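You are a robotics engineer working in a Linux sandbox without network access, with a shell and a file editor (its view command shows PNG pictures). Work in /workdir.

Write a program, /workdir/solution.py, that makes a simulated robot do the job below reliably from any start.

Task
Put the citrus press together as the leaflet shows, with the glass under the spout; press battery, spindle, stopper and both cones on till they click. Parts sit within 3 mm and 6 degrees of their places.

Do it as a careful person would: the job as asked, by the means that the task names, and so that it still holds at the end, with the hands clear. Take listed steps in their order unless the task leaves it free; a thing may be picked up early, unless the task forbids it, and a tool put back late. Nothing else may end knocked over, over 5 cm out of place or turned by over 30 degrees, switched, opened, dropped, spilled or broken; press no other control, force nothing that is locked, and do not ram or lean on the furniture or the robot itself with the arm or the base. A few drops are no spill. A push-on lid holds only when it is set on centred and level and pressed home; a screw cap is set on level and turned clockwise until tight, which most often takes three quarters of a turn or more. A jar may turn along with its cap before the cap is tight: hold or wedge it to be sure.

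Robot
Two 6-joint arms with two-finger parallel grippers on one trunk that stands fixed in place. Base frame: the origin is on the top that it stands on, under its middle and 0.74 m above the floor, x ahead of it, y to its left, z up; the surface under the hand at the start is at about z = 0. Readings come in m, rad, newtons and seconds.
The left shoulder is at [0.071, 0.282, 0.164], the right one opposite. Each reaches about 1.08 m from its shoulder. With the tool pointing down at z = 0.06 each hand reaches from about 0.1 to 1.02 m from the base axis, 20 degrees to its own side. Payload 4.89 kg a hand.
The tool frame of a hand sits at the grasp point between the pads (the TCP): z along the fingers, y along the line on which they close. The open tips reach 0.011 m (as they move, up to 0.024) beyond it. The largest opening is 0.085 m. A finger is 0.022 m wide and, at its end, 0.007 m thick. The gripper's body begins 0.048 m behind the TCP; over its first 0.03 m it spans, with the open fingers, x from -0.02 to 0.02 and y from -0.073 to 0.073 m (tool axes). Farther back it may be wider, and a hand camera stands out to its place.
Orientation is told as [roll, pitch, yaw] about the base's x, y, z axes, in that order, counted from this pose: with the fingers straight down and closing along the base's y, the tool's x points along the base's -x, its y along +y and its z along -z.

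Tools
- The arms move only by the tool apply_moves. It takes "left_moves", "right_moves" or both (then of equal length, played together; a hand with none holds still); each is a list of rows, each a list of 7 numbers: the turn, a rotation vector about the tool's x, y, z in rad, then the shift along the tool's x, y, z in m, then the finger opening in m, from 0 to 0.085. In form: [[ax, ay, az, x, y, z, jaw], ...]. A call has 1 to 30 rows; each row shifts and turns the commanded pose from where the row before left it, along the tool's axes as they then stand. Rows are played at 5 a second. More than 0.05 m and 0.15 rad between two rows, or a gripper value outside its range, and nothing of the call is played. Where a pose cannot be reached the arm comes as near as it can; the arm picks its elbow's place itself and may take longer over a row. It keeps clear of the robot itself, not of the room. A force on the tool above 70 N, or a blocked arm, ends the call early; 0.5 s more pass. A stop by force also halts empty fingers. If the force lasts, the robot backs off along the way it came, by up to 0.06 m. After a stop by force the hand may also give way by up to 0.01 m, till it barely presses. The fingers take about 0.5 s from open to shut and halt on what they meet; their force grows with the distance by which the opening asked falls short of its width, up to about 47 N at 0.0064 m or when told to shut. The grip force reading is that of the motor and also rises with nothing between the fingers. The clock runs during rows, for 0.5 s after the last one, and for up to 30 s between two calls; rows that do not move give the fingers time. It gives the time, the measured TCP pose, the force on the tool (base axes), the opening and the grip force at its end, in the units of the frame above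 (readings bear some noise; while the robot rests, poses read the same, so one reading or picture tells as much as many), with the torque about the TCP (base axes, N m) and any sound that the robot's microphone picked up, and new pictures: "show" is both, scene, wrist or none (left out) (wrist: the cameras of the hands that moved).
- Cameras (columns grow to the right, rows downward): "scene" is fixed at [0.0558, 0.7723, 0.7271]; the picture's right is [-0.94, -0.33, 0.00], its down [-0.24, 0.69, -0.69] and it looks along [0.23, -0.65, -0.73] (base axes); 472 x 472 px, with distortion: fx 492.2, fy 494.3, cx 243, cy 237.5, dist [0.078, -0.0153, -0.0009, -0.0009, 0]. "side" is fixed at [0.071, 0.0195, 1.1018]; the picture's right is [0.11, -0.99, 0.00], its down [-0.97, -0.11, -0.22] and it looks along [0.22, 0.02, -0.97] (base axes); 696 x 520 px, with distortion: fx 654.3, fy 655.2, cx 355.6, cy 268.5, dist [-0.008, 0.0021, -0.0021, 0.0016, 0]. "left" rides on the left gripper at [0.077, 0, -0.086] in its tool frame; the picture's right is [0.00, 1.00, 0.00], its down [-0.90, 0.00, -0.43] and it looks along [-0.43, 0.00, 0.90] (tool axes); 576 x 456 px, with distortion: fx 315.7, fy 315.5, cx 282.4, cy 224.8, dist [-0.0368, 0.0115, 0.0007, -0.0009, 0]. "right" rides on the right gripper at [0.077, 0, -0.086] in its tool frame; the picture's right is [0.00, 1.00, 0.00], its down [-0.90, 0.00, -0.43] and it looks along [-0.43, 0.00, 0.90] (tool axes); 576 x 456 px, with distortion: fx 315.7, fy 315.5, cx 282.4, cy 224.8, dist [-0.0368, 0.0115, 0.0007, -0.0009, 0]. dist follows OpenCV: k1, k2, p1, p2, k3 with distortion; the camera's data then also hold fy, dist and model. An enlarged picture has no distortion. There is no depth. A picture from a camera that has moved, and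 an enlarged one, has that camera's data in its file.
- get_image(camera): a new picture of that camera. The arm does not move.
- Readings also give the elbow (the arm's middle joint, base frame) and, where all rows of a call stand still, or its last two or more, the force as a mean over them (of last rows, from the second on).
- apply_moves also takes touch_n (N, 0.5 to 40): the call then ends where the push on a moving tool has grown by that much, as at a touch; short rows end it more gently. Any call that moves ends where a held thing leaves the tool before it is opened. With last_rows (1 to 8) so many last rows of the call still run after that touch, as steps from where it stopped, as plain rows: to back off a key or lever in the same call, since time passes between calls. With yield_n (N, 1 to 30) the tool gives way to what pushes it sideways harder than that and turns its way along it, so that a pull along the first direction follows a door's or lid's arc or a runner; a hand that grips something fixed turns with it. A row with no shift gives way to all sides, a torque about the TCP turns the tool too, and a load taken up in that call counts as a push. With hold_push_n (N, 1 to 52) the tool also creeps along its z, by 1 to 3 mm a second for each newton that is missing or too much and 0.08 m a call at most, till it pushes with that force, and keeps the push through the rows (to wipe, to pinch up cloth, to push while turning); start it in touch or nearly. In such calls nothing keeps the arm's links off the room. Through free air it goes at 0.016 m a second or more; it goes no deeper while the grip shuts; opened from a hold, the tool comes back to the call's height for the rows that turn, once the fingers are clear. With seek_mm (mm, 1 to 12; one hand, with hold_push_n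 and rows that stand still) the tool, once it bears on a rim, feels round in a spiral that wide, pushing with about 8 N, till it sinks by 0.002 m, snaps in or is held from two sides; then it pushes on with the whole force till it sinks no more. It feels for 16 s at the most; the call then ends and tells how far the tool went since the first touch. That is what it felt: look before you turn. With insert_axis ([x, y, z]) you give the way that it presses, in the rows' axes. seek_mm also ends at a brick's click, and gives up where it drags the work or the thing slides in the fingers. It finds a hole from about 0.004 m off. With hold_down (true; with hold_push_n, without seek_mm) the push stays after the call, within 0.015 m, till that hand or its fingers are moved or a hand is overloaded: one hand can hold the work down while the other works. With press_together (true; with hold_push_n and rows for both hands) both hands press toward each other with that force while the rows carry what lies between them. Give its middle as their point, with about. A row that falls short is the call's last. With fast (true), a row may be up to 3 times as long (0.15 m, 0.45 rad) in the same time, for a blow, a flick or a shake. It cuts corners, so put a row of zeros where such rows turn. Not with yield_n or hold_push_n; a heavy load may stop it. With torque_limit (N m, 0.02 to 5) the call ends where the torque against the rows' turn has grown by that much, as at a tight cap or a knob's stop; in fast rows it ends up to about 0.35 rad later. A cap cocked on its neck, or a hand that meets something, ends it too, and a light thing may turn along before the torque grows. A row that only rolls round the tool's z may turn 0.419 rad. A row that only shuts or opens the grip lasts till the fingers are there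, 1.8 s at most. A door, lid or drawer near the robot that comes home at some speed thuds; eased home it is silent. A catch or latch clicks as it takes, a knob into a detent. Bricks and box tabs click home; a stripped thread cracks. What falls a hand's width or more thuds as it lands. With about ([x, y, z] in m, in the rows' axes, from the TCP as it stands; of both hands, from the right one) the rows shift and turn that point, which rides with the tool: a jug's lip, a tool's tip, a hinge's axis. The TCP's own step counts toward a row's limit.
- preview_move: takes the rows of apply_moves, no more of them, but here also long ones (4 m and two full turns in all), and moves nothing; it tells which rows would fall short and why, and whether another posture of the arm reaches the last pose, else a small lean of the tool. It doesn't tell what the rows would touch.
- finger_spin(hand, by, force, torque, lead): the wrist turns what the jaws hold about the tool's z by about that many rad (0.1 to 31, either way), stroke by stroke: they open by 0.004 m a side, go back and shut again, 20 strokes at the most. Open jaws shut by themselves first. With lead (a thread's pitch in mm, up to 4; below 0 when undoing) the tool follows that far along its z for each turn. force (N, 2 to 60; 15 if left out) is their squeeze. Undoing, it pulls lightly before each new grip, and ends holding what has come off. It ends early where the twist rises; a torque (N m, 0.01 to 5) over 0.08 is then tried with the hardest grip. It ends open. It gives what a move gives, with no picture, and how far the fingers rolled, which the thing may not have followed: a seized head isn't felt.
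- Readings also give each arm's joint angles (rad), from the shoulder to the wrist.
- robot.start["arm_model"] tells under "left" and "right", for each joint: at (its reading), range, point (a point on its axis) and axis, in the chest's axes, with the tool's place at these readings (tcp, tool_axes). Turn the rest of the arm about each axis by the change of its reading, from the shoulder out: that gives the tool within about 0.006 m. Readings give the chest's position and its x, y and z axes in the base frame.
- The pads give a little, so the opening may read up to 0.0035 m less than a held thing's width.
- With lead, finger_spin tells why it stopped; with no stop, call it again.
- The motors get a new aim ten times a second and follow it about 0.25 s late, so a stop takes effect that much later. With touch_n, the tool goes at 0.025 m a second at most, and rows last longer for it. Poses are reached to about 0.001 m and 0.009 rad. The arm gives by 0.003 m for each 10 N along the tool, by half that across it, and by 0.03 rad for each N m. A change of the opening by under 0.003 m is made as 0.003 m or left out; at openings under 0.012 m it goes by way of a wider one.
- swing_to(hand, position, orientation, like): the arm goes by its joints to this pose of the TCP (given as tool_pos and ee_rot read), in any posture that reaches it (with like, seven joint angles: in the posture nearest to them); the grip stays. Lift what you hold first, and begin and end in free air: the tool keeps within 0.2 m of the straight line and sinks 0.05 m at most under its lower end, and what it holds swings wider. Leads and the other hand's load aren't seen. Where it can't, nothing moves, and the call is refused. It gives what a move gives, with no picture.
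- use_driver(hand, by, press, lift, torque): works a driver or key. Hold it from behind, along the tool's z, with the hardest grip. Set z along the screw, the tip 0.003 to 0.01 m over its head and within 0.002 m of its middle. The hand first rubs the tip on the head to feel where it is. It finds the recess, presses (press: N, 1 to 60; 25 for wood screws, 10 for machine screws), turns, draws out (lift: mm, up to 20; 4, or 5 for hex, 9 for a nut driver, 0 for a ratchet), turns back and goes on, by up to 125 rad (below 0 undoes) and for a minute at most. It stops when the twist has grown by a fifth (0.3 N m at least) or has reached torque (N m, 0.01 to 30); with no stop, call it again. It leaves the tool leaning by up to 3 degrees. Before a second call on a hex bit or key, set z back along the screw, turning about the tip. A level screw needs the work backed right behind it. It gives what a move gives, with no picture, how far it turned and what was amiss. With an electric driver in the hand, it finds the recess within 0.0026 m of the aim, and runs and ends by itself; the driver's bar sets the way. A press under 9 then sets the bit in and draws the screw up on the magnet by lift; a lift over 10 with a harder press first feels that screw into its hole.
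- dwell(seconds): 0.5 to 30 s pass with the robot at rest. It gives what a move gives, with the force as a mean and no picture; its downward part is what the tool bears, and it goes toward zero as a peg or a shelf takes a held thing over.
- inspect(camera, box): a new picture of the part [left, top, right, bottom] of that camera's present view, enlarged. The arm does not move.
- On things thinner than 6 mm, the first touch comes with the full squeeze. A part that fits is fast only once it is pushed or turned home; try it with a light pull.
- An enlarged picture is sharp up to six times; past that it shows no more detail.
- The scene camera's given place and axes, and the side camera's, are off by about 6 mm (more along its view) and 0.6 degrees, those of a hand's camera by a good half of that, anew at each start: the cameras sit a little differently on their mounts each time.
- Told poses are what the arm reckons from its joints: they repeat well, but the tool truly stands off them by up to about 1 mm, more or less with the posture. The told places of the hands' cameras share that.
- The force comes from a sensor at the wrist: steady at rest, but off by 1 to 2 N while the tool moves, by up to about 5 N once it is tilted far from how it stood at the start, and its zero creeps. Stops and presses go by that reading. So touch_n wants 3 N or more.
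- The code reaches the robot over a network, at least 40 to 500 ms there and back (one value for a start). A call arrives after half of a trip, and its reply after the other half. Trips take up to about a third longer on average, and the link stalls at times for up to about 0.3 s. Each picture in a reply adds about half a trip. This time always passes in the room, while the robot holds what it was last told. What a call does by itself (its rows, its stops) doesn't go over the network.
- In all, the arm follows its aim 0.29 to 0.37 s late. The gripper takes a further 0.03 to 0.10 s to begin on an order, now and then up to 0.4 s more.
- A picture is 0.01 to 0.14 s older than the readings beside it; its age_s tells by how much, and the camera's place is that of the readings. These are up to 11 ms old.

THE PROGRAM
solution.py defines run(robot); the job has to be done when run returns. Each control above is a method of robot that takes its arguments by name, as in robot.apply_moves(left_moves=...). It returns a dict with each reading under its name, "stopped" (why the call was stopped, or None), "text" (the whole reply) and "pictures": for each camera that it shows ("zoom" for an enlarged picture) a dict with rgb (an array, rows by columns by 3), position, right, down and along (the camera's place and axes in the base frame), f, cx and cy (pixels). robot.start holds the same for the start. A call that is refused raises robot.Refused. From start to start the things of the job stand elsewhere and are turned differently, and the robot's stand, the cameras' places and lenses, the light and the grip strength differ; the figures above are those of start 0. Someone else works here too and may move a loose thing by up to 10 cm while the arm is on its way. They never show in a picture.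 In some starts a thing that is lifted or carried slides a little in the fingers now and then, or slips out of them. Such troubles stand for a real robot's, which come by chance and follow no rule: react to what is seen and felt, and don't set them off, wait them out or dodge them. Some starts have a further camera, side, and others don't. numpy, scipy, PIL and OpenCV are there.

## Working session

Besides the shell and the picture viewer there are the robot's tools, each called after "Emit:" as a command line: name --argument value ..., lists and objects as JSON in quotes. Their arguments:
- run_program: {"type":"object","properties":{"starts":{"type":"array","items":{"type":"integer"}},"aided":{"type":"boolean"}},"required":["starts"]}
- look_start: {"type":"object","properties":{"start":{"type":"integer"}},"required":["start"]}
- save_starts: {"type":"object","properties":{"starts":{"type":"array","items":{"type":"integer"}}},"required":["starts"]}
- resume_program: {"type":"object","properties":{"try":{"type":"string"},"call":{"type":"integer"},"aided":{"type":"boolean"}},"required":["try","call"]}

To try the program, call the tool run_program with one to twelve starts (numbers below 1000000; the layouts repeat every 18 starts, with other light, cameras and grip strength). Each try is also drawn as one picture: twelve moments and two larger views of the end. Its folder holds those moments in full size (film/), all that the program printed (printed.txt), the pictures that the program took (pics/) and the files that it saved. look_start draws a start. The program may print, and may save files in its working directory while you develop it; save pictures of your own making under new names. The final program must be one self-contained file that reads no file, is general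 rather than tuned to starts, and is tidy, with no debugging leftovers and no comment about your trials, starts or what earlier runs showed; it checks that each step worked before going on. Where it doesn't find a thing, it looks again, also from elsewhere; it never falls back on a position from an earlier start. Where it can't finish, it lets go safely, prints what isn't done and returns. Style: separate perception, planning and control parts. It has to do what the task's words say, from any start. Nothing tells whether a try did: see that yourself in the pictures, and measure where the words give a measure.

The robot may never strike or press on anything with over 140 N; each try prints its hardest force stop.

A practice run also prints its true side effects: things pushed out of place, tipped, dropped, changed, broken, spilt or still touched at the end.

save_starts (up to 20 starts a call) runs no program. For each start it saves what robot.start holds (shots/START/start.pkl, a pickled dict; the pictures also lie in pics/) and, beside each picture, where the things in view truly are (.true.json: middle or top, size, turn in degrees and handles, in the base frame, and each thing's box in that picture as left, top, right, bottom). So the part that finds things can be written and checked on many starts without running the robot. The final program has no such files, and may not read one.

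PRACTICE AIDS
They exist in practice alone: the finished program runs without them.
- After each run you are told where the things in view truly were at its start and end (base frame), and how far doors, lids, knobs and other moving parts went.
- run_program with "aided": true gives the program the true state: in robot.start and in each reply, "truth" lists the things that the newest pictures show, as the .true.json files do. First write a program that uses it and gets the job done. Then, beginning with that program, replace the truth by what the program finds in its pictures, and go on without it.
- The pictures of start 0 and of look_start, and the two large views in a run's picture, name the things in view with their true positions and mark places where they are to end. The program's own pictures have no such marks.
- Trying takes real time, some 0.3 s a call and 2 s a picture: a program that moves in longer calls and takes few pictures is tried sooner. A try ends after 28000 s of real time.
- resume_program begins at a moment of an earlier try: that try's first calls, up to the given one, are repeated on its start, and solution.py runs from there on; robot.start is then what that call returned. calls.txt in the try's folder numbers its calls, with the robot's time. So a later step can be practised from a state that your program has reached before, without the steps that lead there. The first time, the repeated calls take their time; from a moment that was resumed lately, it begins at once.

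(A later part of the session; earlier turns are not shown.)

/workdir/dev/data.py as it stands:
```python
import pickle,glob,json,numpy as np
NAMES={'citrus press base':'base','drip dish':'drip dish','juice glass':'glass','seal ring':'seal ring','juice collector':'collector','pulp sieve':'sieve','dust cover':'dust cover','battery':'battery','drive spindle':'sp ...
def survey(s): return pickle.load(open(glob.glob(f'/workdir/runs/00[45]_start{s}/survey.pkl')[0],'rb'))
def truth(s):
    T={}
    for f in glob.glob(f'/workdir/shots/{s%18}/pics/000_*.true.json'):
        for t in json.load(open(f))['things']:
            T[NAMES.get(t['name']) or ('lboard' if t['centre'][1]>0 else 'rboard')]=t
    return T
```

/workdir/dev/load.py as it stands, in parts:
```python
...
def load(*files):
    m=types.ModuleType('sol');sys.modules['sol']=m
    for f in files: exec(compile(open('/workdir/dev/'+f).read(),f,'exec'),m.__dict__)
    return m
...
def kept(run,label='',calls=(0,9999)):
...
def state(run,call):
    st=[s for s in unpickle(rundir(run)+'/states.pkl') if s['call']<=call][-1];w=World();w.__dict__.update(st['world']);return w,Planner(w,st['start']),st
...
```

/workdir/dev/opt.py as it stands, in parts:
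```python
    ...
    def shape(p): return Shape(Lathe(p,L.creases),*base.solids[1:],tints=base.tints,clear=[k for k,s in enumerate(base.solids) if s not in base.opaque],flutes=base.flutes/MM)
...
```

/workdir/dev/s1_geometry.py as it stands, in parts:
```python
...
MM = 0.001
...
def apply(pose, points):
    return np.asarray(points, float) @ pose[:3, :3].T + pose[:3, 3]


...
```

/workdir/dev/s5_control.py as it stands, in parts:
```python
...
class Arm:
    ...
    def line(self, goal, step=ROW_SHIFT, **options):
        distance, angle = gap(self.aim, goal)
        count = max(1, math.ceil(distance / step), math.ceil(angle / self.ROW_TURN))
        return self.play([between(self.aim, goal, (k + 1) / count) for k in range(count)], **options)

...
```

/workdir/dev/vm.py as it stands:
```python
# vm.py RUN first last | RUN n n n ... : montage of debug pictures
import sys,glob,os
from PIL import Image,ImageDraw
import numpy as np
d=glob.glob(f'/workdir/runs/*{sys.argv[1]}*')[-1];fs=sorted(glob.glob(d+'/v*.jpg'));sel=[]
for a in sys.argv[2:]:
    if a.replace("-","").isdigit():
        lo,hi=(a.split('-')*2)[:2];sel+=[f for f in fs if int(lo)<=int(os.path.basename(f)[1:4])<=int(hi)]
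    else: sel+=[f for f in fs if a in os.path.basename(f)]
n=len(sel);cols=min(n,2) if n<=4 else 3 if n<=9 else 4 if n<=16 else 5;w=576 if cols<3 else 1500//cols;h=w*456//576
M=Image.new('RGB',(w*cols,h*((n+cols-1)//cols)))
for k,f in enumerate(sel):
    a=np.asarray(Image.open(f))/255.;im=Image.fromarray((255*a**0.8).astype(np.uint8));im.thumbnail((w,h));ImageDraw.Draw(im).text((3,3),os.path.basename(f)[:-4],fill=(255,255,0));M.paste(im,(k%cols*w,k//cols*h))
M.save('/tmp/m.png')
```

Emit:
run_program --starts '[78,80,81,82]' --aided true

```text
start 78: the program ran to its end; ended at 1883 s after 877 calls; force stops 0; side effects: none; picture: runs/035_start78/film.png
truly, at the start (base frame, m): citrus press base middle [0.289, 0.019, 0.053], turned 157.0 degrees; drip dish middle [0.211, -0.3, 0.014], turned -163.0 degrees; juice glass middle [0.396, -0.386, 0.044], turned -47.0 degrees; seal ring middle [0.211, 0.224, 0.01], turned 0.0 degrees; juice collector middle [0.381, 0.291, 0.025], turned -176.0 degrees; pulp sieve middle [0.297, 0.415, 0.022], turned -176.0 degrees; dust cover middle [0.402, -0.191, 0.039], turned -90.0 degrees; battery middle [0.21, -0.193, 0.017], turned 180.0 degrees; drive spindle middle [0.283, 0.315, 0.016], turned 32.0 degrees; spout stopper middle [0.388, 0.156, 0.012], turned -3.0 degrees; small cone middle [0.225, -0.394, 0.027], turned -94.0 degrees; large cone middle [0.304, -0.301, 0.032], turned 174.0 degrees; citrus press leaflet middle [0.598, 0.1, 0.133], turned -88.0 degrees; citrus press parts board middle [0.336, 0.343, 0.011], turned -86.0 degrees; citrus press parts board middle [0.34, -0.277, 0.004], turned -90.0 degrees
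truly, at the end (base frame, m): citrus press base middle [0.289, 0.019, 0.053], turned 157.0 degrees; drip dish middle [0.216, 0.05, 0.019], turned -13.0 degrees; juice glass middle [0.216, 0.05, 0.051], turned -167.0 degrees; seal ring middle [0.309, 0.012, 0.105], turned -90.0 degrees; juice collector middle [0.294, 0.019, 0.117], turned 158.0 degrees; pulp sieve middle [0.308, 0.012, 0.134], turned 117.0 degrees; dust cover middle [0.308, 0.011, 0.168], turned -128.0 degrees; battery middle [0.379, -0.018, 0.047], turned 157.0 degrees; drive spindle middle [0.309, 0.011, 0.119], turned -154.0 degrees; spout stopper middle [0.235, 0.043, 0.115], turned -160.0 degrees; small cone middle [0.309, 0.011, 0.145], turned 170.0 degrees; large cone middle [0.309, 0.011, 0.153], turned -161.0 degrees
battery: dropped
battery: the fingers don't get to it
battery: the fingers don't get to it
drip dish: dropped
glass: dropped
spindle: dropped
seal ring: dropped
collector: dropped
stopper: dropped
sieve: dropped
small cone: dropped
large cone: dropped
dust cover: dropped
dust cover: it has slid in the fingers
The press is put together.

start 80: the program crashed; ended at 1975 s after 822 calls; force stops 0; side effects: citrus lid is still touched; picture: runs/035_start80/film.png
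truly, at the start (base frame, m): citrus press base middle [0.311, 0.065, 0.053], turned -90.0 degrees; drip dish middle [0.268, -0.252, 0.015], turned -90.0 degrees; juice glass middle [0.462, -0.337, 0.044], turned 169.0 degrees; seal ring middle [0.234, 0.41, 0.013], turned 98.0 degrees; juice collector middle [0.378, 0.302, 0.025], turned 179.0 degrees; pulp sieve middle [0.446, 0.465, 0.022], turned 143.0 degrees; dust cover middle [0.402, -0.141, 0.039], turned -90.0 degrees; battery middle [0.221, -0.337, 0.018], turned -143.0 degrees; drive spindle middle [0.246, 0.479, 0.016], turned -87.0 degrees; spout stopper middle [0.431, 0.178, 0.012], turned -124.0 degrees; small cone middle [0.222, -0.144, 0.027], turned -110.0 degrees; large cone middle [0.365, -0.242, 0.032], turned -90.0 degrees; citrus press leaflet middle [0.59, -0.007, 0.133], turned -89.0 degrees; citrus press parts board middle [0.337, 0.358, 0.011], turned -91.0 degrees; citrus press parts board middle [0.34, -0.227, 0.004], turned -90.0 degrees
truly, at the end (base frame, m): citrus press base middle [0.311, 0.065, 0.053], turned -90.0 degrees; drip dish middle [0.311, -0.014, 0.019], turned 88.0 degrees; juice glass middle [0.311, -0.014, 0.051], turned -138.0 degrees; juice collector middle [0.31, 0.07, 0.117], turned -90.0 degrees; pulp sieve middle [0.431, 0.138, 0.014], turned -170.0 degrees; dust cover middle [0.312, 0.086, 0.226], turned -53.0 degrees; battery middle [0.311, 0.162, 0.047], turned 90.0 degrees; spout stopper middle [0.392, 0.073, 0.012], turned -123.0 degrees; small cone middle [0.311, 0.086, 0.145], turned -60.0 degrees; large cone middle [0.311, 0.086, 0.153], turned -29.0 degrees; citrus press leaflet middle [0.592, -0.007, 0.133], turned -90.0 degrees; citrus press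 parts board middle [0.338, 0.358, 0.011], turned -91.0 degrees; citrus press parts board middle [0.34, -0.227, 0.004], turned -90.0 degrees
battery: dropped
drip dish: dropped
glass: dropped
spindle: dropped
seal ring: dropped
collector: dropped
stopper: dropped
stopper: the fingers don't get to it
stopper: the fingers don't get to it
stopper: the fingers don't get to it
stopper: the fingers don't get to it
stopper: the fingers don't get to it
FAILED stopper
sieve: dropped
sieve: there is no way to take it as it lay
sieve: there is no way to take it as it lay
sieve: there is no way to take it as it lay
sieve: there is no way to take it as it lay
sieve: there is no way to take it as it lay
FAILED sieve
small cone: dropped
large cone: dropped
dust cover: dropped
Traceback (most recent call last):
  File "solution.py", line 2482, in run
    job.assemble_all()
    ~~~~~~~~~~~~~~~~^^
  File "solution.py", line 2460, in assemble_all
    if (part.name == "collector" and not self.assemble(glass)) or not self.assemble(part):
                                                                      ~~~~~~~~~~~~~^^^^^^
  File "solution.py", line 2581, in assemble
    if not _assemble(self, part, most_setbacks):
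           ~~~~~~~~~^^^^^^^^^^^^^^^^^^^^^^^^^^^
  File "solution.py", line 2444, in assemble
    self.step(part)
    ~~~~~~~~~^^^^^^
  File "solution.py", line 2424, in step
    self.bring(self.rig.take_turn(self.rig.loaded.hand))
    ~~~~~~~~~~^^^^^^^^^^^^^^^^^^^^^^^^^^^^^^^^^^^^^^^^^^
  File "solution.py", line 2228, in bring
    self.insert(arm) if load.transfer.rest is None else self.put_down(arm)
    ~~~~~~~~~~~^^^^^
  File "solution.py", line 2266, in insert
    seat = self.scout.seat(part, views, loads)
  File "solution.py", line 2092, in seat
    found = fit(taker.shape, world.base @ world.fitted[taker.name], views, freedom((1, 1, 0.5), (0, 0, 1)),
                                          ~~~~~~~~~~~~^^^^^^^^^^^^
KeyError: 'sieve'

start 81: the program ran to its end; ended at 1880 s after 891 calls; force stops 0; side effects: citrus bowl was dropped, not set down; citrus sieve was dropped, not set down; citrus lid was dropped, not set down; picture: runs/035_start81/film.png
truly, at the start (base frame, m): citrus press base middle [0.313, -0.097, 0.053], turned -172.0 degrees; drip dish middle [0.213, -0.377, 0.014], turned 117.0 degrees; juice glass middle [0.449, -0.419, 0.044], turned 32.0 degrees; seal ring middle [0.288, 0.322, 0.013], turned -110.0 degrees; juice collector middle [0.377, 0.154, 0.025], turned 178.0 degrees; pulp sieve middle [0.454, 0.291, 0.022], turned -106.0 degrees; dust cover middle [0.405, -0.271, 0.039], turned -92.0 degrees; battery middle [0.285, -0.453, 0.018], turned -109.0 degrees; drive spindle middle [0.36, 0.317, 0.016], turned 139.0 degrees; spout stopper middle [0.424, 0.025, 0.012], turned 123.0 degrees; small cone middle [0.305, -0.269, 0.027], turned -178.0 degrees; large cone middle [0.365, -0.371, 0.032], turned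 -92.0 degrees; citrus press leaflet middle [0.607, -0.057, 0.133], turned -90.0 degrees; citrus press parts board middle [0.338, 0.211, 0.011], turned -92.0 degrees; citrus press parts board middle [0.341, -0.355, 0.004], turned -92.0 degrees
truly, at the end (base frame, m): citrus press base middle [0.313, -0.097, 0.053], turned -172.0 degrees; drip dish middle [0.235, -0.109, 0.019], turned -42.0 degrees; juice glass middle [0.235, -0.108, 0.051], turned 68.0 degrees; seal ring middle [0.334, -0.093, 0.105], turned -152.0 degrees; juice collector middle [0.317, -0.096, 0.117], turned -169.0 degrees; pulp sieve middle [0.334, -0.093, 0.134], turned 176.0 degrees; dust cover middle [0.334, -0.093, 0.168], turned -108.0 degrees; battery middle [0.409, -0.082, 0.047], turned 9.0 degrees; drive spindle middle [0.334, -0.094, 0.119], turned 46.0 degrees; spout stopper middle [0.254, -0.108, 0.115], turned 59.0 degrees; small cone middle [0.334, -0.094, 0.145], turned 162.0 degrees; large cone middle [0.334, -0.094, 0.153], turned -95.0 degrees
battery: dropped
battery: it isn't where it was
drip dish: dropped
glass: dropped
spindle: dropped
spindle: it isn't to be seen
seal ring: dropped
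collector: dropped
stopper: dropped
sieve: dropped
small cone: dropped
small cone: there is no way to take it as it lay
large cone: dropped
dust cover: dropped
The press is put together.

start 82: the program crashed; ended at 3035 s after 1272 calls; force stops 0; side effects: citrus lid is still touched; picture: runs/035_start82/film.png
truly, at the start (base frame, m): citrus press base middle [0.361, -0.078, 0.053], turned -98.0 degrees; drip dish middle [0.206, -0.437, 0.013], turned -110.0 degrees; juice glass middle [0.455, -0.426, 0.044], turned -176.0 degrees; seal ring middle [0.228, 0.274, 0.013], turned 58.0 degrees; juice collector middle [0.371, 0.166, 0.025], turned 176.0 degrees; pulp sieve middle [0.462, 0.304, 0.022], turned -167.0 degrees; dust cover middle [0.403, -0.275, 0.039], turned -93.0 degrees; battery middle [0.378, -0.488, 0.018], turned 112.0 degrees; drive spindle middle [0.307, 0.299, 0.016], turned -51.0 degrees; spout stopper middle [0.243, 0.042, 0.012], turned -123.0 degrees; small cone middle [0.262, -0.318, 0.027], turned -27.0 degrees; large cone middle [0.365, -0.392, 0.032], turned -90.0 degrees; citrus press leaflet middle [0.613, -0.042, 0.133], turned -86.0 degrees; citrus press parts board middle [0.34, -0.377, 0.004], turned -90.0 degrees; citrus press parts board middle [0.334, 0.224, 0.011], turned -94.0 degrees
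truly, at the end (base frame, m): citrus press base middle [0.361, -0.078, 0.053], turned -98.0 degrees; drip dish middle [0.35, -0.155, 0.019], turned 118.0 degrees; juice glass middle [0.349, -0.15, 0.051], turned 94.0 degrees; seal ring middle [0.364, -0.057, 0.105], turned -22.0 degrees; juice collector middle [0.362, -0.073, 0.117], turned -96.0 degrees; pulp sieve middle [0.456, 0.063, 0.018], turned 89.0 degrees; dust cover middle [0.362, -0.057, 0.226], turned -58.0 degrees; battery middle [0.374, 0.019, 0.047], turned -98.0 degrees; drive spindle middle [0.364, -0.057, 0.119], turned 108.0 degrees; spout stopper middle [0.356, -0.136, 0.115], turned 64.0 degrees; small cone middle [0.364, -0.057, 0.145], turned -120.0 degrees; large cone middle [0.364, -0.057, 0.153], turned 9.0 degrees; citrus press leaflet middle [0.617, -0.042, 0.133], turned -87.0 degrees; citrus press parts board middle [0.334, 0.224, 0.011], turned -94.0 degrees; citrus press parts board middle [0.34, -0.377, 0.004], turned -90.0 degrees
battery: dropped
battery: it isn't to be seen
battery: it isn't to be seen
drip dish: dropped
glass: dropped
glass: it isn't to be seen
glass: it isn't where it was
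glass: it isn't to be seen
glass: it isn't where it was
glass: it isn't to be seen
FAILED glass
spindle: dropped
seal ring: dropped
glass: it isn't where it was
glass: it isn't to be seen
collector: dropped
collector: it sits askew
stopper: dropped
sieve: dropped
sieve: there is no way to take it as it lay
sieve: there is no way to take it as it lay
sieve: there is no way to take it as it lay
sieve: there is no way to take it as it lay
sieve: there is no way to take it as it lay
FAILED sieve
small cone: dropped
large cone: dropped
large cone: it isn't to be seen
dust cover: dropped
dust cover: it isn't to be seen
dust cover: it has slid in the fingers
dust cover: it isn't where it was
Traceback (most recent call last):
  File "solution.py", line 2482, in run
    job.assemble_all()
    ~~~~~~~~~~~~~~~~^^
  File "solution.py", line 2460, in assemble_all
    if (part.name == "collector" and not self.assemble(glass)) or not self.assemble(part):
                                                                      ~~~~~~~~~~~~~^^^^^^
  File "solution.py", line 2581, in assemble
    if not _assemble(self, part, most_setbacks):
           ~~~~~~~~~^^^^^^^^^^^^^^^^^^^^^^^^^^^
  File "solution.py", line 2444, in assemble
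    self.step(part)
    ~~~~~~~~~^^^^^^
  File "solution.py", line 2424, in step
    self.bring(self.rig.take_turn(self.rig.loaded.hand))
    ~~~~~~~~~~^^^^^^^^^^^^^^^^^^^^^^^^^^^^^^^^^^^^^^^^^^
  File "solution.py", line 2228, in bring
    self.insert(arm) if load.transfer.rest is None else self.put_down(arm)
    ~~~~~~~~~~~^^^^^
  File "solution.py", line 2266, in insert
    seat = self.scout.seat(part, views, loads)
  File "solution.py", line 2092, in seat
    found = fit(taker.shape, world.base @ world.fitted[taker.name], views, freedom((1, 1, 0.5), (0, 0, 1)),
                                          ~~~~~~~~~~~~^^^^^^^^^^^^
KeyError: 'sieve'
```

```bash
cd /workdir && sed -n '/===== stopper/,/===== small/p' runs/035_start80/log.txt | grep -v ' @$' | grep -vE 'settled|pre-grasp' | cut -c1-130 | head -40; echo; sed -n '/===== glass/,/===== spindle/p' runs/035_start82/log.txt | grep -v ' @$' | grep -vE 'settled|pre-grasp' | cut -c1-130 | head -28; sed -n '/===== sieve/,/===== small/p' runs/035_start82/log.txt | grep -v ' @$' | grep -vE 'settled|pre-grasp' | cut -c1-130 | head -14
```

```text
 432  1047 ===== stopper
 438  1062 close look 0.94 [431.  178.2   0.4] tilt 0.0 yaw 0.0 d[ 0.4 -0.  -0. ] r[-0. -0.  0.]
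 438  1062 plan left 1.2 w20 open 35 tilt 0/0 seat
 447  1082 DROP 3 6 [372.5  48.7 176.4] tilt 0.2 yaw -16.3
 447  1082 SETBACK dropped
 457  1104 search 0.55 [393.3  75.5   0.1] tilt 0.0 yaw -120.7
 464  1126 close look 0.90 [392.9  76.1  -0.1] tilt 0.0 yaw -120.7 d[-0.4  0.6 -0.1] r[0. 0. 0.]
 464  1126 plan right 1.6 w20 open 35 tilt 10/10 seat
 470  1139 SETBACK the fingers don't get to it
 477  1155 close look 0.92 [393.2  75.7   0.3] tilt 0.0 yaw -120.7 d[ 0.4 -0.4  0.4] r[ 0. -0. -0.]
 477  1155 plan right 1.6 w20 open 35 tilt 10/10 seat
 483  1172 SETBACK the fingers don't get to it
 490  1194 close look 0.94 [394.1  75.7   0.8] tilt 0.0 yaw -120.7 d[ 0.9 -0.   0.5] r[0. 0. 0.]
 490  1194 plan left 1.6 w20 open 35 tilt 10/10 seat
 496  1206 SETBACK the fingers don't get to it
 504  1230 close look 0.89 [393.   76.    0.3] tilt 0.0 yaw -120.7 d[-1.1  0.3 -0.5] r[-0. -0. -0.]
 504  1230 plan right 3.1 w20 open 35 tilt 10/10 seat
 510  1243 SETBACK the fingers don't get to it
 517  1260 close look 0.93 [393.1  75.8   0.2] tilt 0.0 yaw -120.7 d[ 0.1 -0.2 -0.1] r[-0.  0. -0.]
 517  1260 plan right 3.1 w20 open 35 tilt 10/10 seat
 523  1278 SETBACK the fingers don't get to it
 523  1278 FAILED stopper
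 523  1278 ===== sieve
 531  1297 close look 0.80 [445.4 465.6   7.7] tilt 0.0 yaw 0.0 d[ 0.2  0.6 -0.2] r[0. 0. 0.]
 531  1297 plan left 0.6 w3 open 20 tilt 0/0 seat
 540  1315 DROP 8 10 [313.9  88.2 180. ] tilt 0.3 yaw -63.3
 540  1315 SETBACK dropped
 550  1337 search 0.68 [434.4 189.7  31.1] tilt 175.7 yaw -179.9
 559  1362 close look 0.92 [434.6 189.4  31. ] tilt 175.7 yaw -180.0 d[ 0.2 -0.4 -0.1] r[ 0.4 -0.9 -0. ]
 559  1362 drag ('left', '[432.5 187.3  29. ] tilt 180.0 yaw 150.0', array([ -6.95, -39.39,   0.  ]))
 566  1383 SETBACK there is no way to take it as it lay
 576  1402 search 0.82 [432.7 179.8  31.6] tilt 174.6 yaw -179.9
 585  1424 close look 0.92 [432.5 180.1  30.9] tilt 175.4 yaw -180.0 d[-0.2  0.3 -0.8] r[-0.5 -1.1 -0. ]
 585  1424 drag ('left', '[430.7 178.1  28.6] tilt 180.0 yaw 150.0', array([ -6.95, -39.39,   0.  ]))
 592  1447 SETBACK there is no way to take it as it lay
 602  1464 search 0.81 [430.5 165.2  31.2] tilt 175.0 yaw 180.0
 611  1488 close look 0.86 [430.6 165.2  30.5] tilt 175.2 yaw -180.0 d[ 0.1  0.  -0.8] r[-0.2  0.9  0. ]
 611  1488 drag ('left', '[428.7 163.3  28.1] tilt 180.0 yaw 150.0', array([  6.95, -39.39,   0.  ]))
 618  1509 SETBACK there is no way to take it as it lay
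 628  1527 search 0.81 [432.7 150.4  26.6] tilt 180.0 yaw -180.0

 252   582 ===== glass
 259   606 close look 0.75 [ 450.9 -421.5    8.8] tilt 0.0 yaw 0.0 d[ 0.5 -0.2 -0. ] r[ 0. -0.  0.]
 259   606 plan right 0.5 w55 open 70 tilt 0/0 seat
 268   626 DROP 4 9 [ 412.1 -270.7  132. ] tilt 0.1 yaw 40.5
 268   626 SETBACK dropped
 279   650 search 0.21 [ 372.  -128.2   71.5] tilt 122.9 yaw 150.3
 279   650 SETBACK it isn't to be seen
 317   731 base 0.58 [364.2 -56.8   0.3] tilt 0.0 yaw -97.8
 317   731 spindle 0.66 [287.7 323.1  18.8] tilt 96.0 yaw 135.1
 317   731 glass 0.29 [235.5 627.2  79.6] tilt 144.0 yaw 90.0
 327   786 close look 0.17 [225.6 633.2  38.9] tilt 88.5 yaw -1.3 d[ -9.9   6.  -40.7] r[-43.4 -43.1  81.9]
 327   786 SETBACK it isn't where it was
 336   798 search 0.26 [ 10.6 758.9  32.7] tilt 90.0 yaw -50.7
 336   798 SETBACK it isn't to be seen
 373   874 base 0.59 [364.2 -56.7   0.2] tilt 0.0 yaw -97.7
 373   874 glass 0.34 [383.6 627.6  79.4] tilt 145.5 yaw 90.0
 383   921 close look 0.21 [363.8 681.   44. ] tilt 106.6 yaw 82.1 d[-19.8  53.4 -35.4] r[-38.9  -2.3  -0.8]
 383   921 SETBACK it isn't where it was
 392   936 search 0.21 [525.5 685.4  36.3] tilt 101.2 yaw 80.8
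 392   936 SETBACK it isn't to be seen
 392   936 FAILED glass
 392   936 ===== spindle
 580  1398 ===== glass
 589  1433 close look 0.25 [210.4 680.   42.8] tilt 109.4 yaw 95.9 d[ 25.6  53.7 -38. ] r[-36.9   1.5   1.3]
 589  1433 SETBACK it isn't where it was
 598  1447 search 0.23 [160.5 680.   45.1] tilt 107.9 yaw 97.6
 598  1447 SETBACK it isn't to be seen
 636  1524 base 0.58 [364.4 -56.6   0. ] tilt 0.0 yaw -97.7
 813  1956 ===== sieve
 820  1968 close look 0.72 [461.7 304.6   7.8] tilt 0.0 yaw -0.0 d[-0.2 -0.   0.2] r[ 0. -0. -0.]
 820  1968 plan left 0.6 w3 open 20 tilt 0/0 seat
 829  1983 DROP 8 9 [363.8 -56.2 181.4] tilt 0.2 yaw -48.9
 829  1983 SETBACK dropped
 840  2009 search 0.64 [453.9  69.4  32.3] tilt 175.5 yaw -118.5
 849  2031 close look 0.79 [454.2  69.5  30.7] tilt 174.9 yaw -118.6 d[ 0.2  0.1 -1.6] r[ 0.9  0.  -0. ]
 849  2031 drag ('right', '[456.8  70.3  28. ] tilt 180.0 yaw -90.0', array([  6.95, -39.39,   0.  ]))
 857  2055 SETBACK there is no way to take it as it lay
 867  2073 search 0.84 [455.1  65.6  32.1] tilt 175.6 yaw -179.9
 878  2108 close look 0.83 [454.6  66.   31. ] tilt 175.8 yaw -179.9 d[-0.5  0.4 -1. ] r[ 0.4 -0.7 -0. ]
 878  2108 drag ('right', '[457.5  66.8  29.2] tilt 180.0 yaw -90.0', array([  6.95, -39.39,   0.  ]))
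 886  2133 SETBACK there is no way to take it as it lay
 896  2151 search 0.84 [455.5  64.7  32. ] tilt 175.7 yaw -179.9
```

```bash
cd /workdir && awk '$1>=465 && $1<=470' runs/035_start80/trace.txt | cut -c1-190; for r in 035_start80 035_start82; do ls runs/$r/*.jpg | xargs -n1 basename | grep -E '_(464|468|279|559|849)_' | tr '\n' ' '; done; python3 dev/vm.py 035_start80 _464_ _468_ _559_; cp /tmp/m.png /tmp/m1.png; python3 dev/vm.py 035_start82 _279_
```

```text
465 right 2 {} jaw 35.0 open 35.5 grip 0 pos [420.4  53.5 117.7] err [0.1 0.  0.1] F [ 1.8 -2.4 -1.2] 
466 right 4 {} jaw 35.0 open 35.5 grip 0 pos [403.3  72.2  81.4] err [-0.18  0.    0.47] F [-0.3 -0.7 -0.6] 
467 right 2 {} jaw 35.0 open 35.5 grip 0 pos [403.1  72.2  81.4] err [-0.38  0.    0.47] F [-0.3 -0.4 -0.8] 
469 right 10 {'touch_n': 6.0} jaw 35.0 open 35.5 grip 0 pos [397.   74.8  43.1] err [1.07 0.18 6.46] F [ 0.4 -0.9  1.1] {'stopped': 'stopped in row 10 (right hand): touch'}
470 right 4 {} jaw 35.0 open 35.5 grip 0 pos [402.5  71.7  80.2] err [-0.77 -0.24 -0.75] F [ 0.3 -0.4 -1.5] 
v091_464_stopper_look.jpg v092_464_stopper_look.jpg v093_468_stopper_pre.jpg v112_559_sieve_look.jpg v113_559_sieve_look.jpg v114_559_sieve_look.jpg v035_279_glass_search.jpg v036_279_glass_search.jpg v037_279_glass_search.jpg v132_849_sieve_look.jpg v133_849_sieve_look.jpg v134_849_sieve_look.jpg 
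```

View /tmp/m1.png

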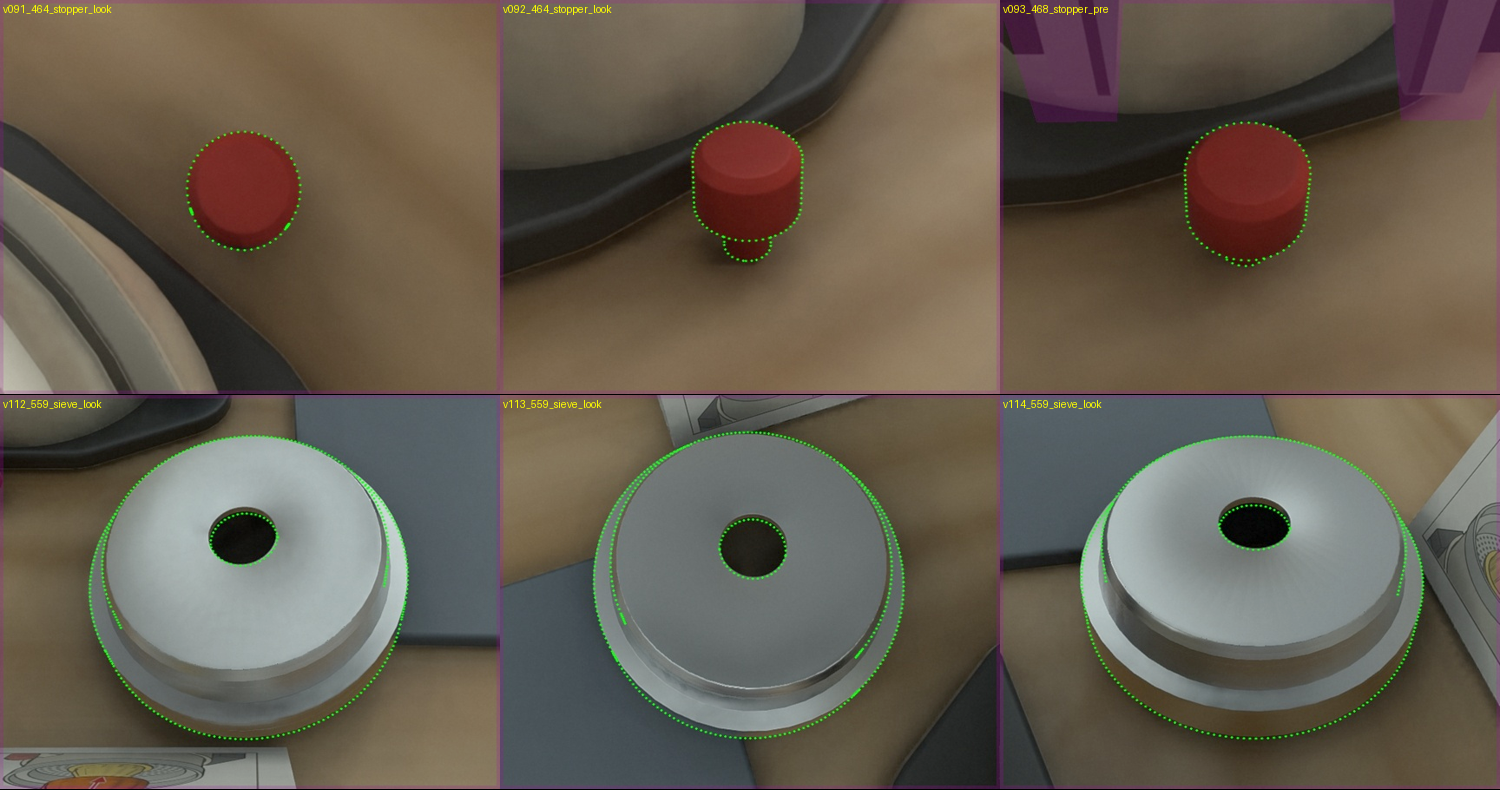

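View /tmp/m.png

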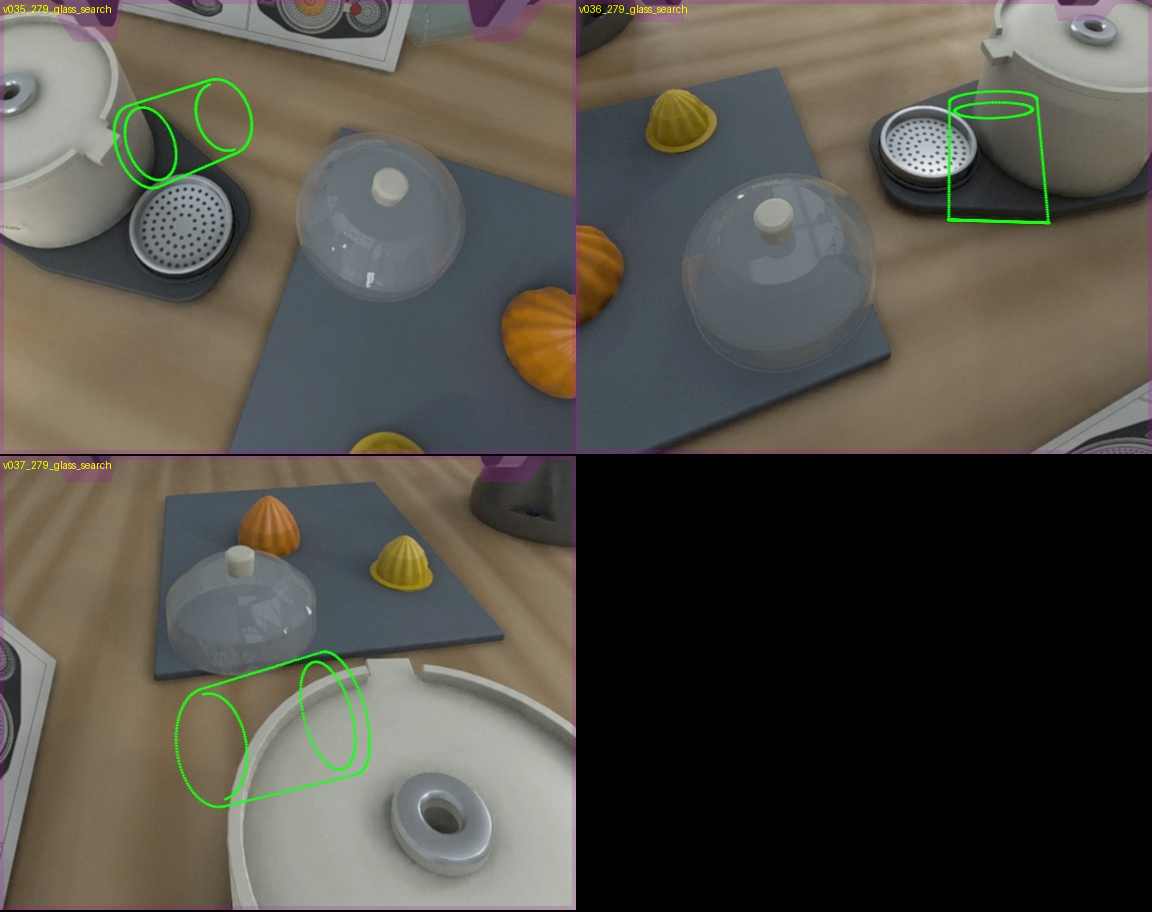

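```bash
cd /workdir && cp solution.py /tmp/sol_drop.py && grep -E "touch_n': 6.0" runs/035_start80/trace.txt | awk '$1>=465 && $1<=523' | cut -c1-130; cat > solution.py <<'EOF'
import numpy as np, cv2
def run(robot):
    ims=[]
    for cam in ("side","scene"):
        try: p=robot.get_image(camera=cam)["pictures"][cam]
        except Exception as e: print(cam,e); continue
        d=np.array([0.39,0.075,0.1])-p["position"]; u=p["cx"]+p["f"]*(d@p["right"])/(d@p["along"]); v=p["cy"]+p["f"]*(d@p["down"])/(d@p["along"])
        r=85
        z=robot.inspect(camera=cam,box=[int(u-r),int(v-r),int(u+r),int(v+r)])["pictures"]["zoom"]["rgb"]
        ims.append(cv2.resize(np.array(z),(600,600)))
    cv2.imwrite("both.png",np.hstack(ims)[...,::-1])
EOF
```

```text
469 right 10 {'touch_n': 6.0} jaw 35.0 open 35.5 grip 0 pos [397.   74.8  43.1] err [1.07 0.18 6.46] F [ 0.4 -0.9  1.1] {'stopped'
482 right 9 {'touch_n': 6.0} jaw 35.0 open 35.1 grip 0 pos [397.5  77.2  43.3] err [0.99 0.8  6.29] F [ 0.4 -0.5  2.6] {'stopped':
495 left 10 {'touch_n': 6.0} jaw 35.0 open 35.5 grip 0 pos [398.2  76.2  43.6] err [ 0.83 -0.13  6.08] F [ 0.9 -1.3  0.6] {'stoppe
509 right 10 {'touch_n': 6.0} jaw 35.0 open 35.1 grip 0 pos [397.1  74.3  42.7] err [ 0.52 -0.3   5.76] F [ 1.  -0.6 -0.1] {'stopp
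522 right 9 {'touch_n': 6.0} jaw 35.0 open 35.5 grip 0 pos [397.   76.2  43.2] err [0.38 0.08 6.38] F [ 0.2 -1.   0.7] {'stopped':
```

Emit:
resume_program --try "035_start80" --call 469 --aided true

```text
start 80: the program ran to its end; ended at 1140 s after 4 calls; force stops 0; side effects: citrus bowl is still touched; picture: runs/036_start80/film.png
truly, at the start (base frame, m): citrus press base middle [0.311, 0.065, 0.053], turned -90.0 degrees; drip dish middle [0.268, -0.252, 0.015], turned -90.0 degrees; juice glass middle [0.462, -0.337, 0.044], turned 169.0 degrees; seal ring middle [0.234, 0.41, 0.013], turned 98.0 degrees; juice collector middle [0.378, 0.302, 0.025], turned 179.0 degrees; pulp sieve middle [0.446, 0.465, 0.022], turned 143.0 degrees; dust cover middle [0.402, -0.141, 0.039], turned -90.0 degrees; battery middle [0.221, -0.337, 0.018], turned -143.0 degrees; drive spindle middle [0.246, 0.479, 0.016], turned -87.0 degrees; spout stopper middle [0.431, 0.178, 0.012], turned -124.0 degrees; small cone middle [0.222, -0.144, 0.027], turned -110.0 degrees; large cone middle [0.365, -0.242, 0.032], turned -90.0 degrees; citrus press leaflet middle [0.59, -0.007, 0.133], turned -89.0 degrees; citrus press parts board middle [0.337, 0.358, 0.011], turned -91.0 degrees; citrus press parts board middle [0.34, -0.227, 0.004], turned -90.0 degrees
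truly, at the end (base frame, m): citrus press base middle [0.311, 0.065, 0.053], turned -90.0 degrees; drip dish middle [0.311, -0.014, 0.019], turned 88.0 degrees; juice glass middle [0.311, -0.014, 0.051], turned -138.0 degrees; seal ring middle [0.311, 0.086, 0.105], turned -152.0 degrees; juice collector middle [0.31, 0.07, 0.117], turned -90.0 degrees; pulp sieve middle [0.446, 0.465, 0.022], turned 143.0 degrees; dust cover middle [0.434, -0.178, 0.039], turned -81.0 degrees; battery middle [0.311, 0.162, 0.047], turned 90.0 degrees; drive spindle middle [0.311, 0.086, 0.119], turned 123.0 degrees; spout stopper middle [0.394, 0.076, 0.012], turned -119.0 degrees; small cone middle [0.222, -0.144, 0.027], turned -110.0 degrees; large cone middle [0.365, -0.242, 0.032], turned -90.0 degrees; citrus press leaflet middle [0.59, -0.007, 0.133], turned -89.0 degrees; citrus press parts board middle [0.337, 0.358, 0.011], turned -91.0 degrees; citrus press parts board middle [0.34, -0.227, 0.004], turned -90.0 degrees
```

View /workdir/runs/036_start80/both.png

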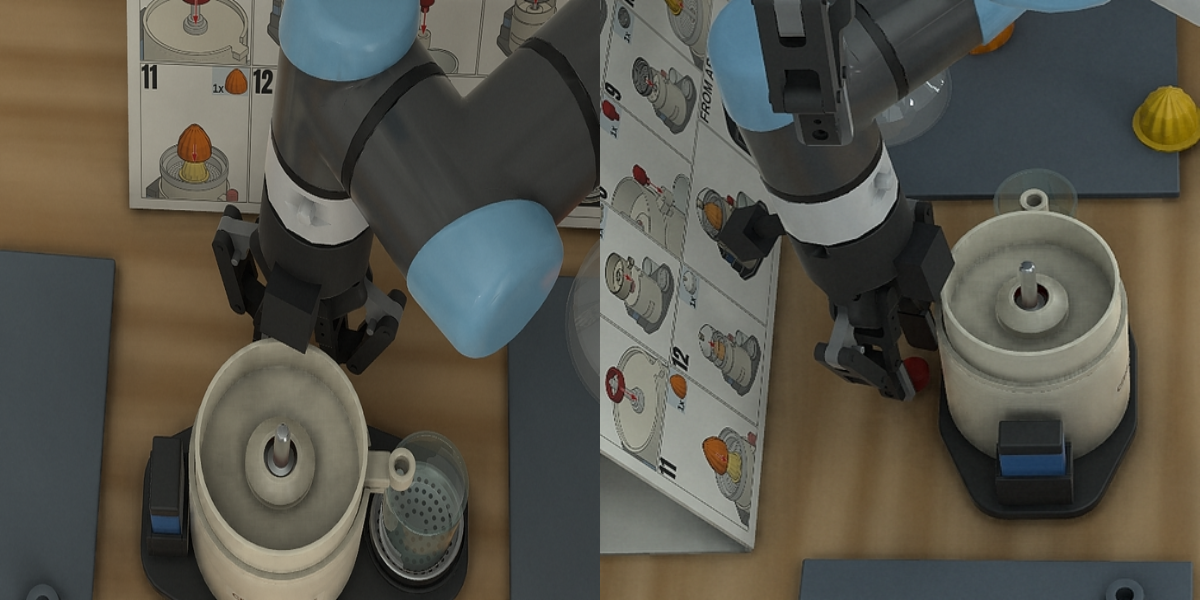

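```bash
cd /workdir && ls runs/036_start80/pics; cat > dev/bx.py <<'EOF'
from load import *
import json
w,pl,st=state('035_start80',469)
K=kept('035_start80','stopper pre',(460,470));T=K[0]['views'][0]['tool'].copy() if isinstance(K[0]['views'][0],dict) else K[0]['views'][0].tool.copy();T[:3,3]=[0.397,0.0748,0.0431]
b=[float(a) for a in sys.argv[1:]];ims=[]
for f in sorted(glob.glob('/workdir/runs/036_start80/pics/*zoom*.png')):
    j=json.load(open(f[:-4]+'.json'));im=cv2.imread(f);s=1400/im.shape[1];im=cv2.resize(im,None,fx=s,fy=s,interpolation=cv2.INTER_CUBIC);im=np.uint8(255*(im/255.)**0.55)
    def pr(P): d=P-j['position'];return s*(np.c_[d@j['right'],d@j['down']]/(d@j['along'])[:,None]*j['f']+[j['cx']+.5,j['cy']+.5])
    a=np.linspace(0,6.28,200);rim=apply(w.base,np.c_[55.8*np.cos(a),55.8*np.sin(a),133.6+0*a]*MM)
    off=np.array(eval(os.environ.get('O','[(0,0),(0,0)]'))[len(ims)])
    for p in pr(rim)+off: cv2.circle(im,tuple(int(v) for v in p),1,(0,0,255),-1)
    C=np.array([(x,y,z) for x in b[0:2] for y in b[2:4] for z in b[4:6]])*MM;P=pr(apply(T,C))+off
    for i in range(8):
        for k in (1,2,4):
            if not i&k: cv2.line(im,tuple(int(v) for v in P[i]),tuple(int(v) for v in P[i|k]),(0,255,0),1)
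    c=P.mean(0).astype(int);ims.append(im[max(c[1]-330,0):,max(c[0]-330,0):][:660,:660])
cv2.imwrite('/tmp/m.png',np.hstack(ims))
EOF
dev/r bx.py -55 -30 -16 16 -130 -84
```

```text
524_side.json
524_side.png
525_zoom.json
525_zoom.png
526_scene.json
526_scene.png
527_zoom.json
527_zoom.png
```

View /tmp/m.png

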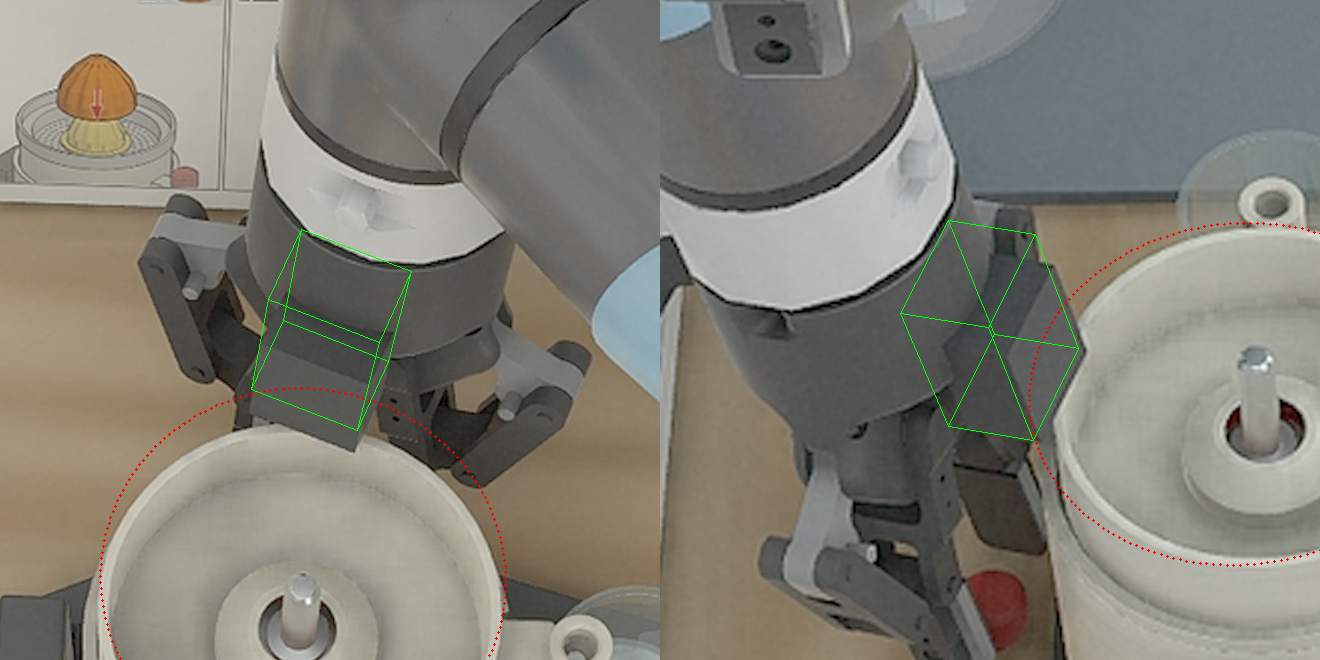

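```bash
cd /workdir && O="[(2,36),(24,5)]" dev/r bx.py -50 -34 -15 15 -120 -84
```

```text
(no output)
```

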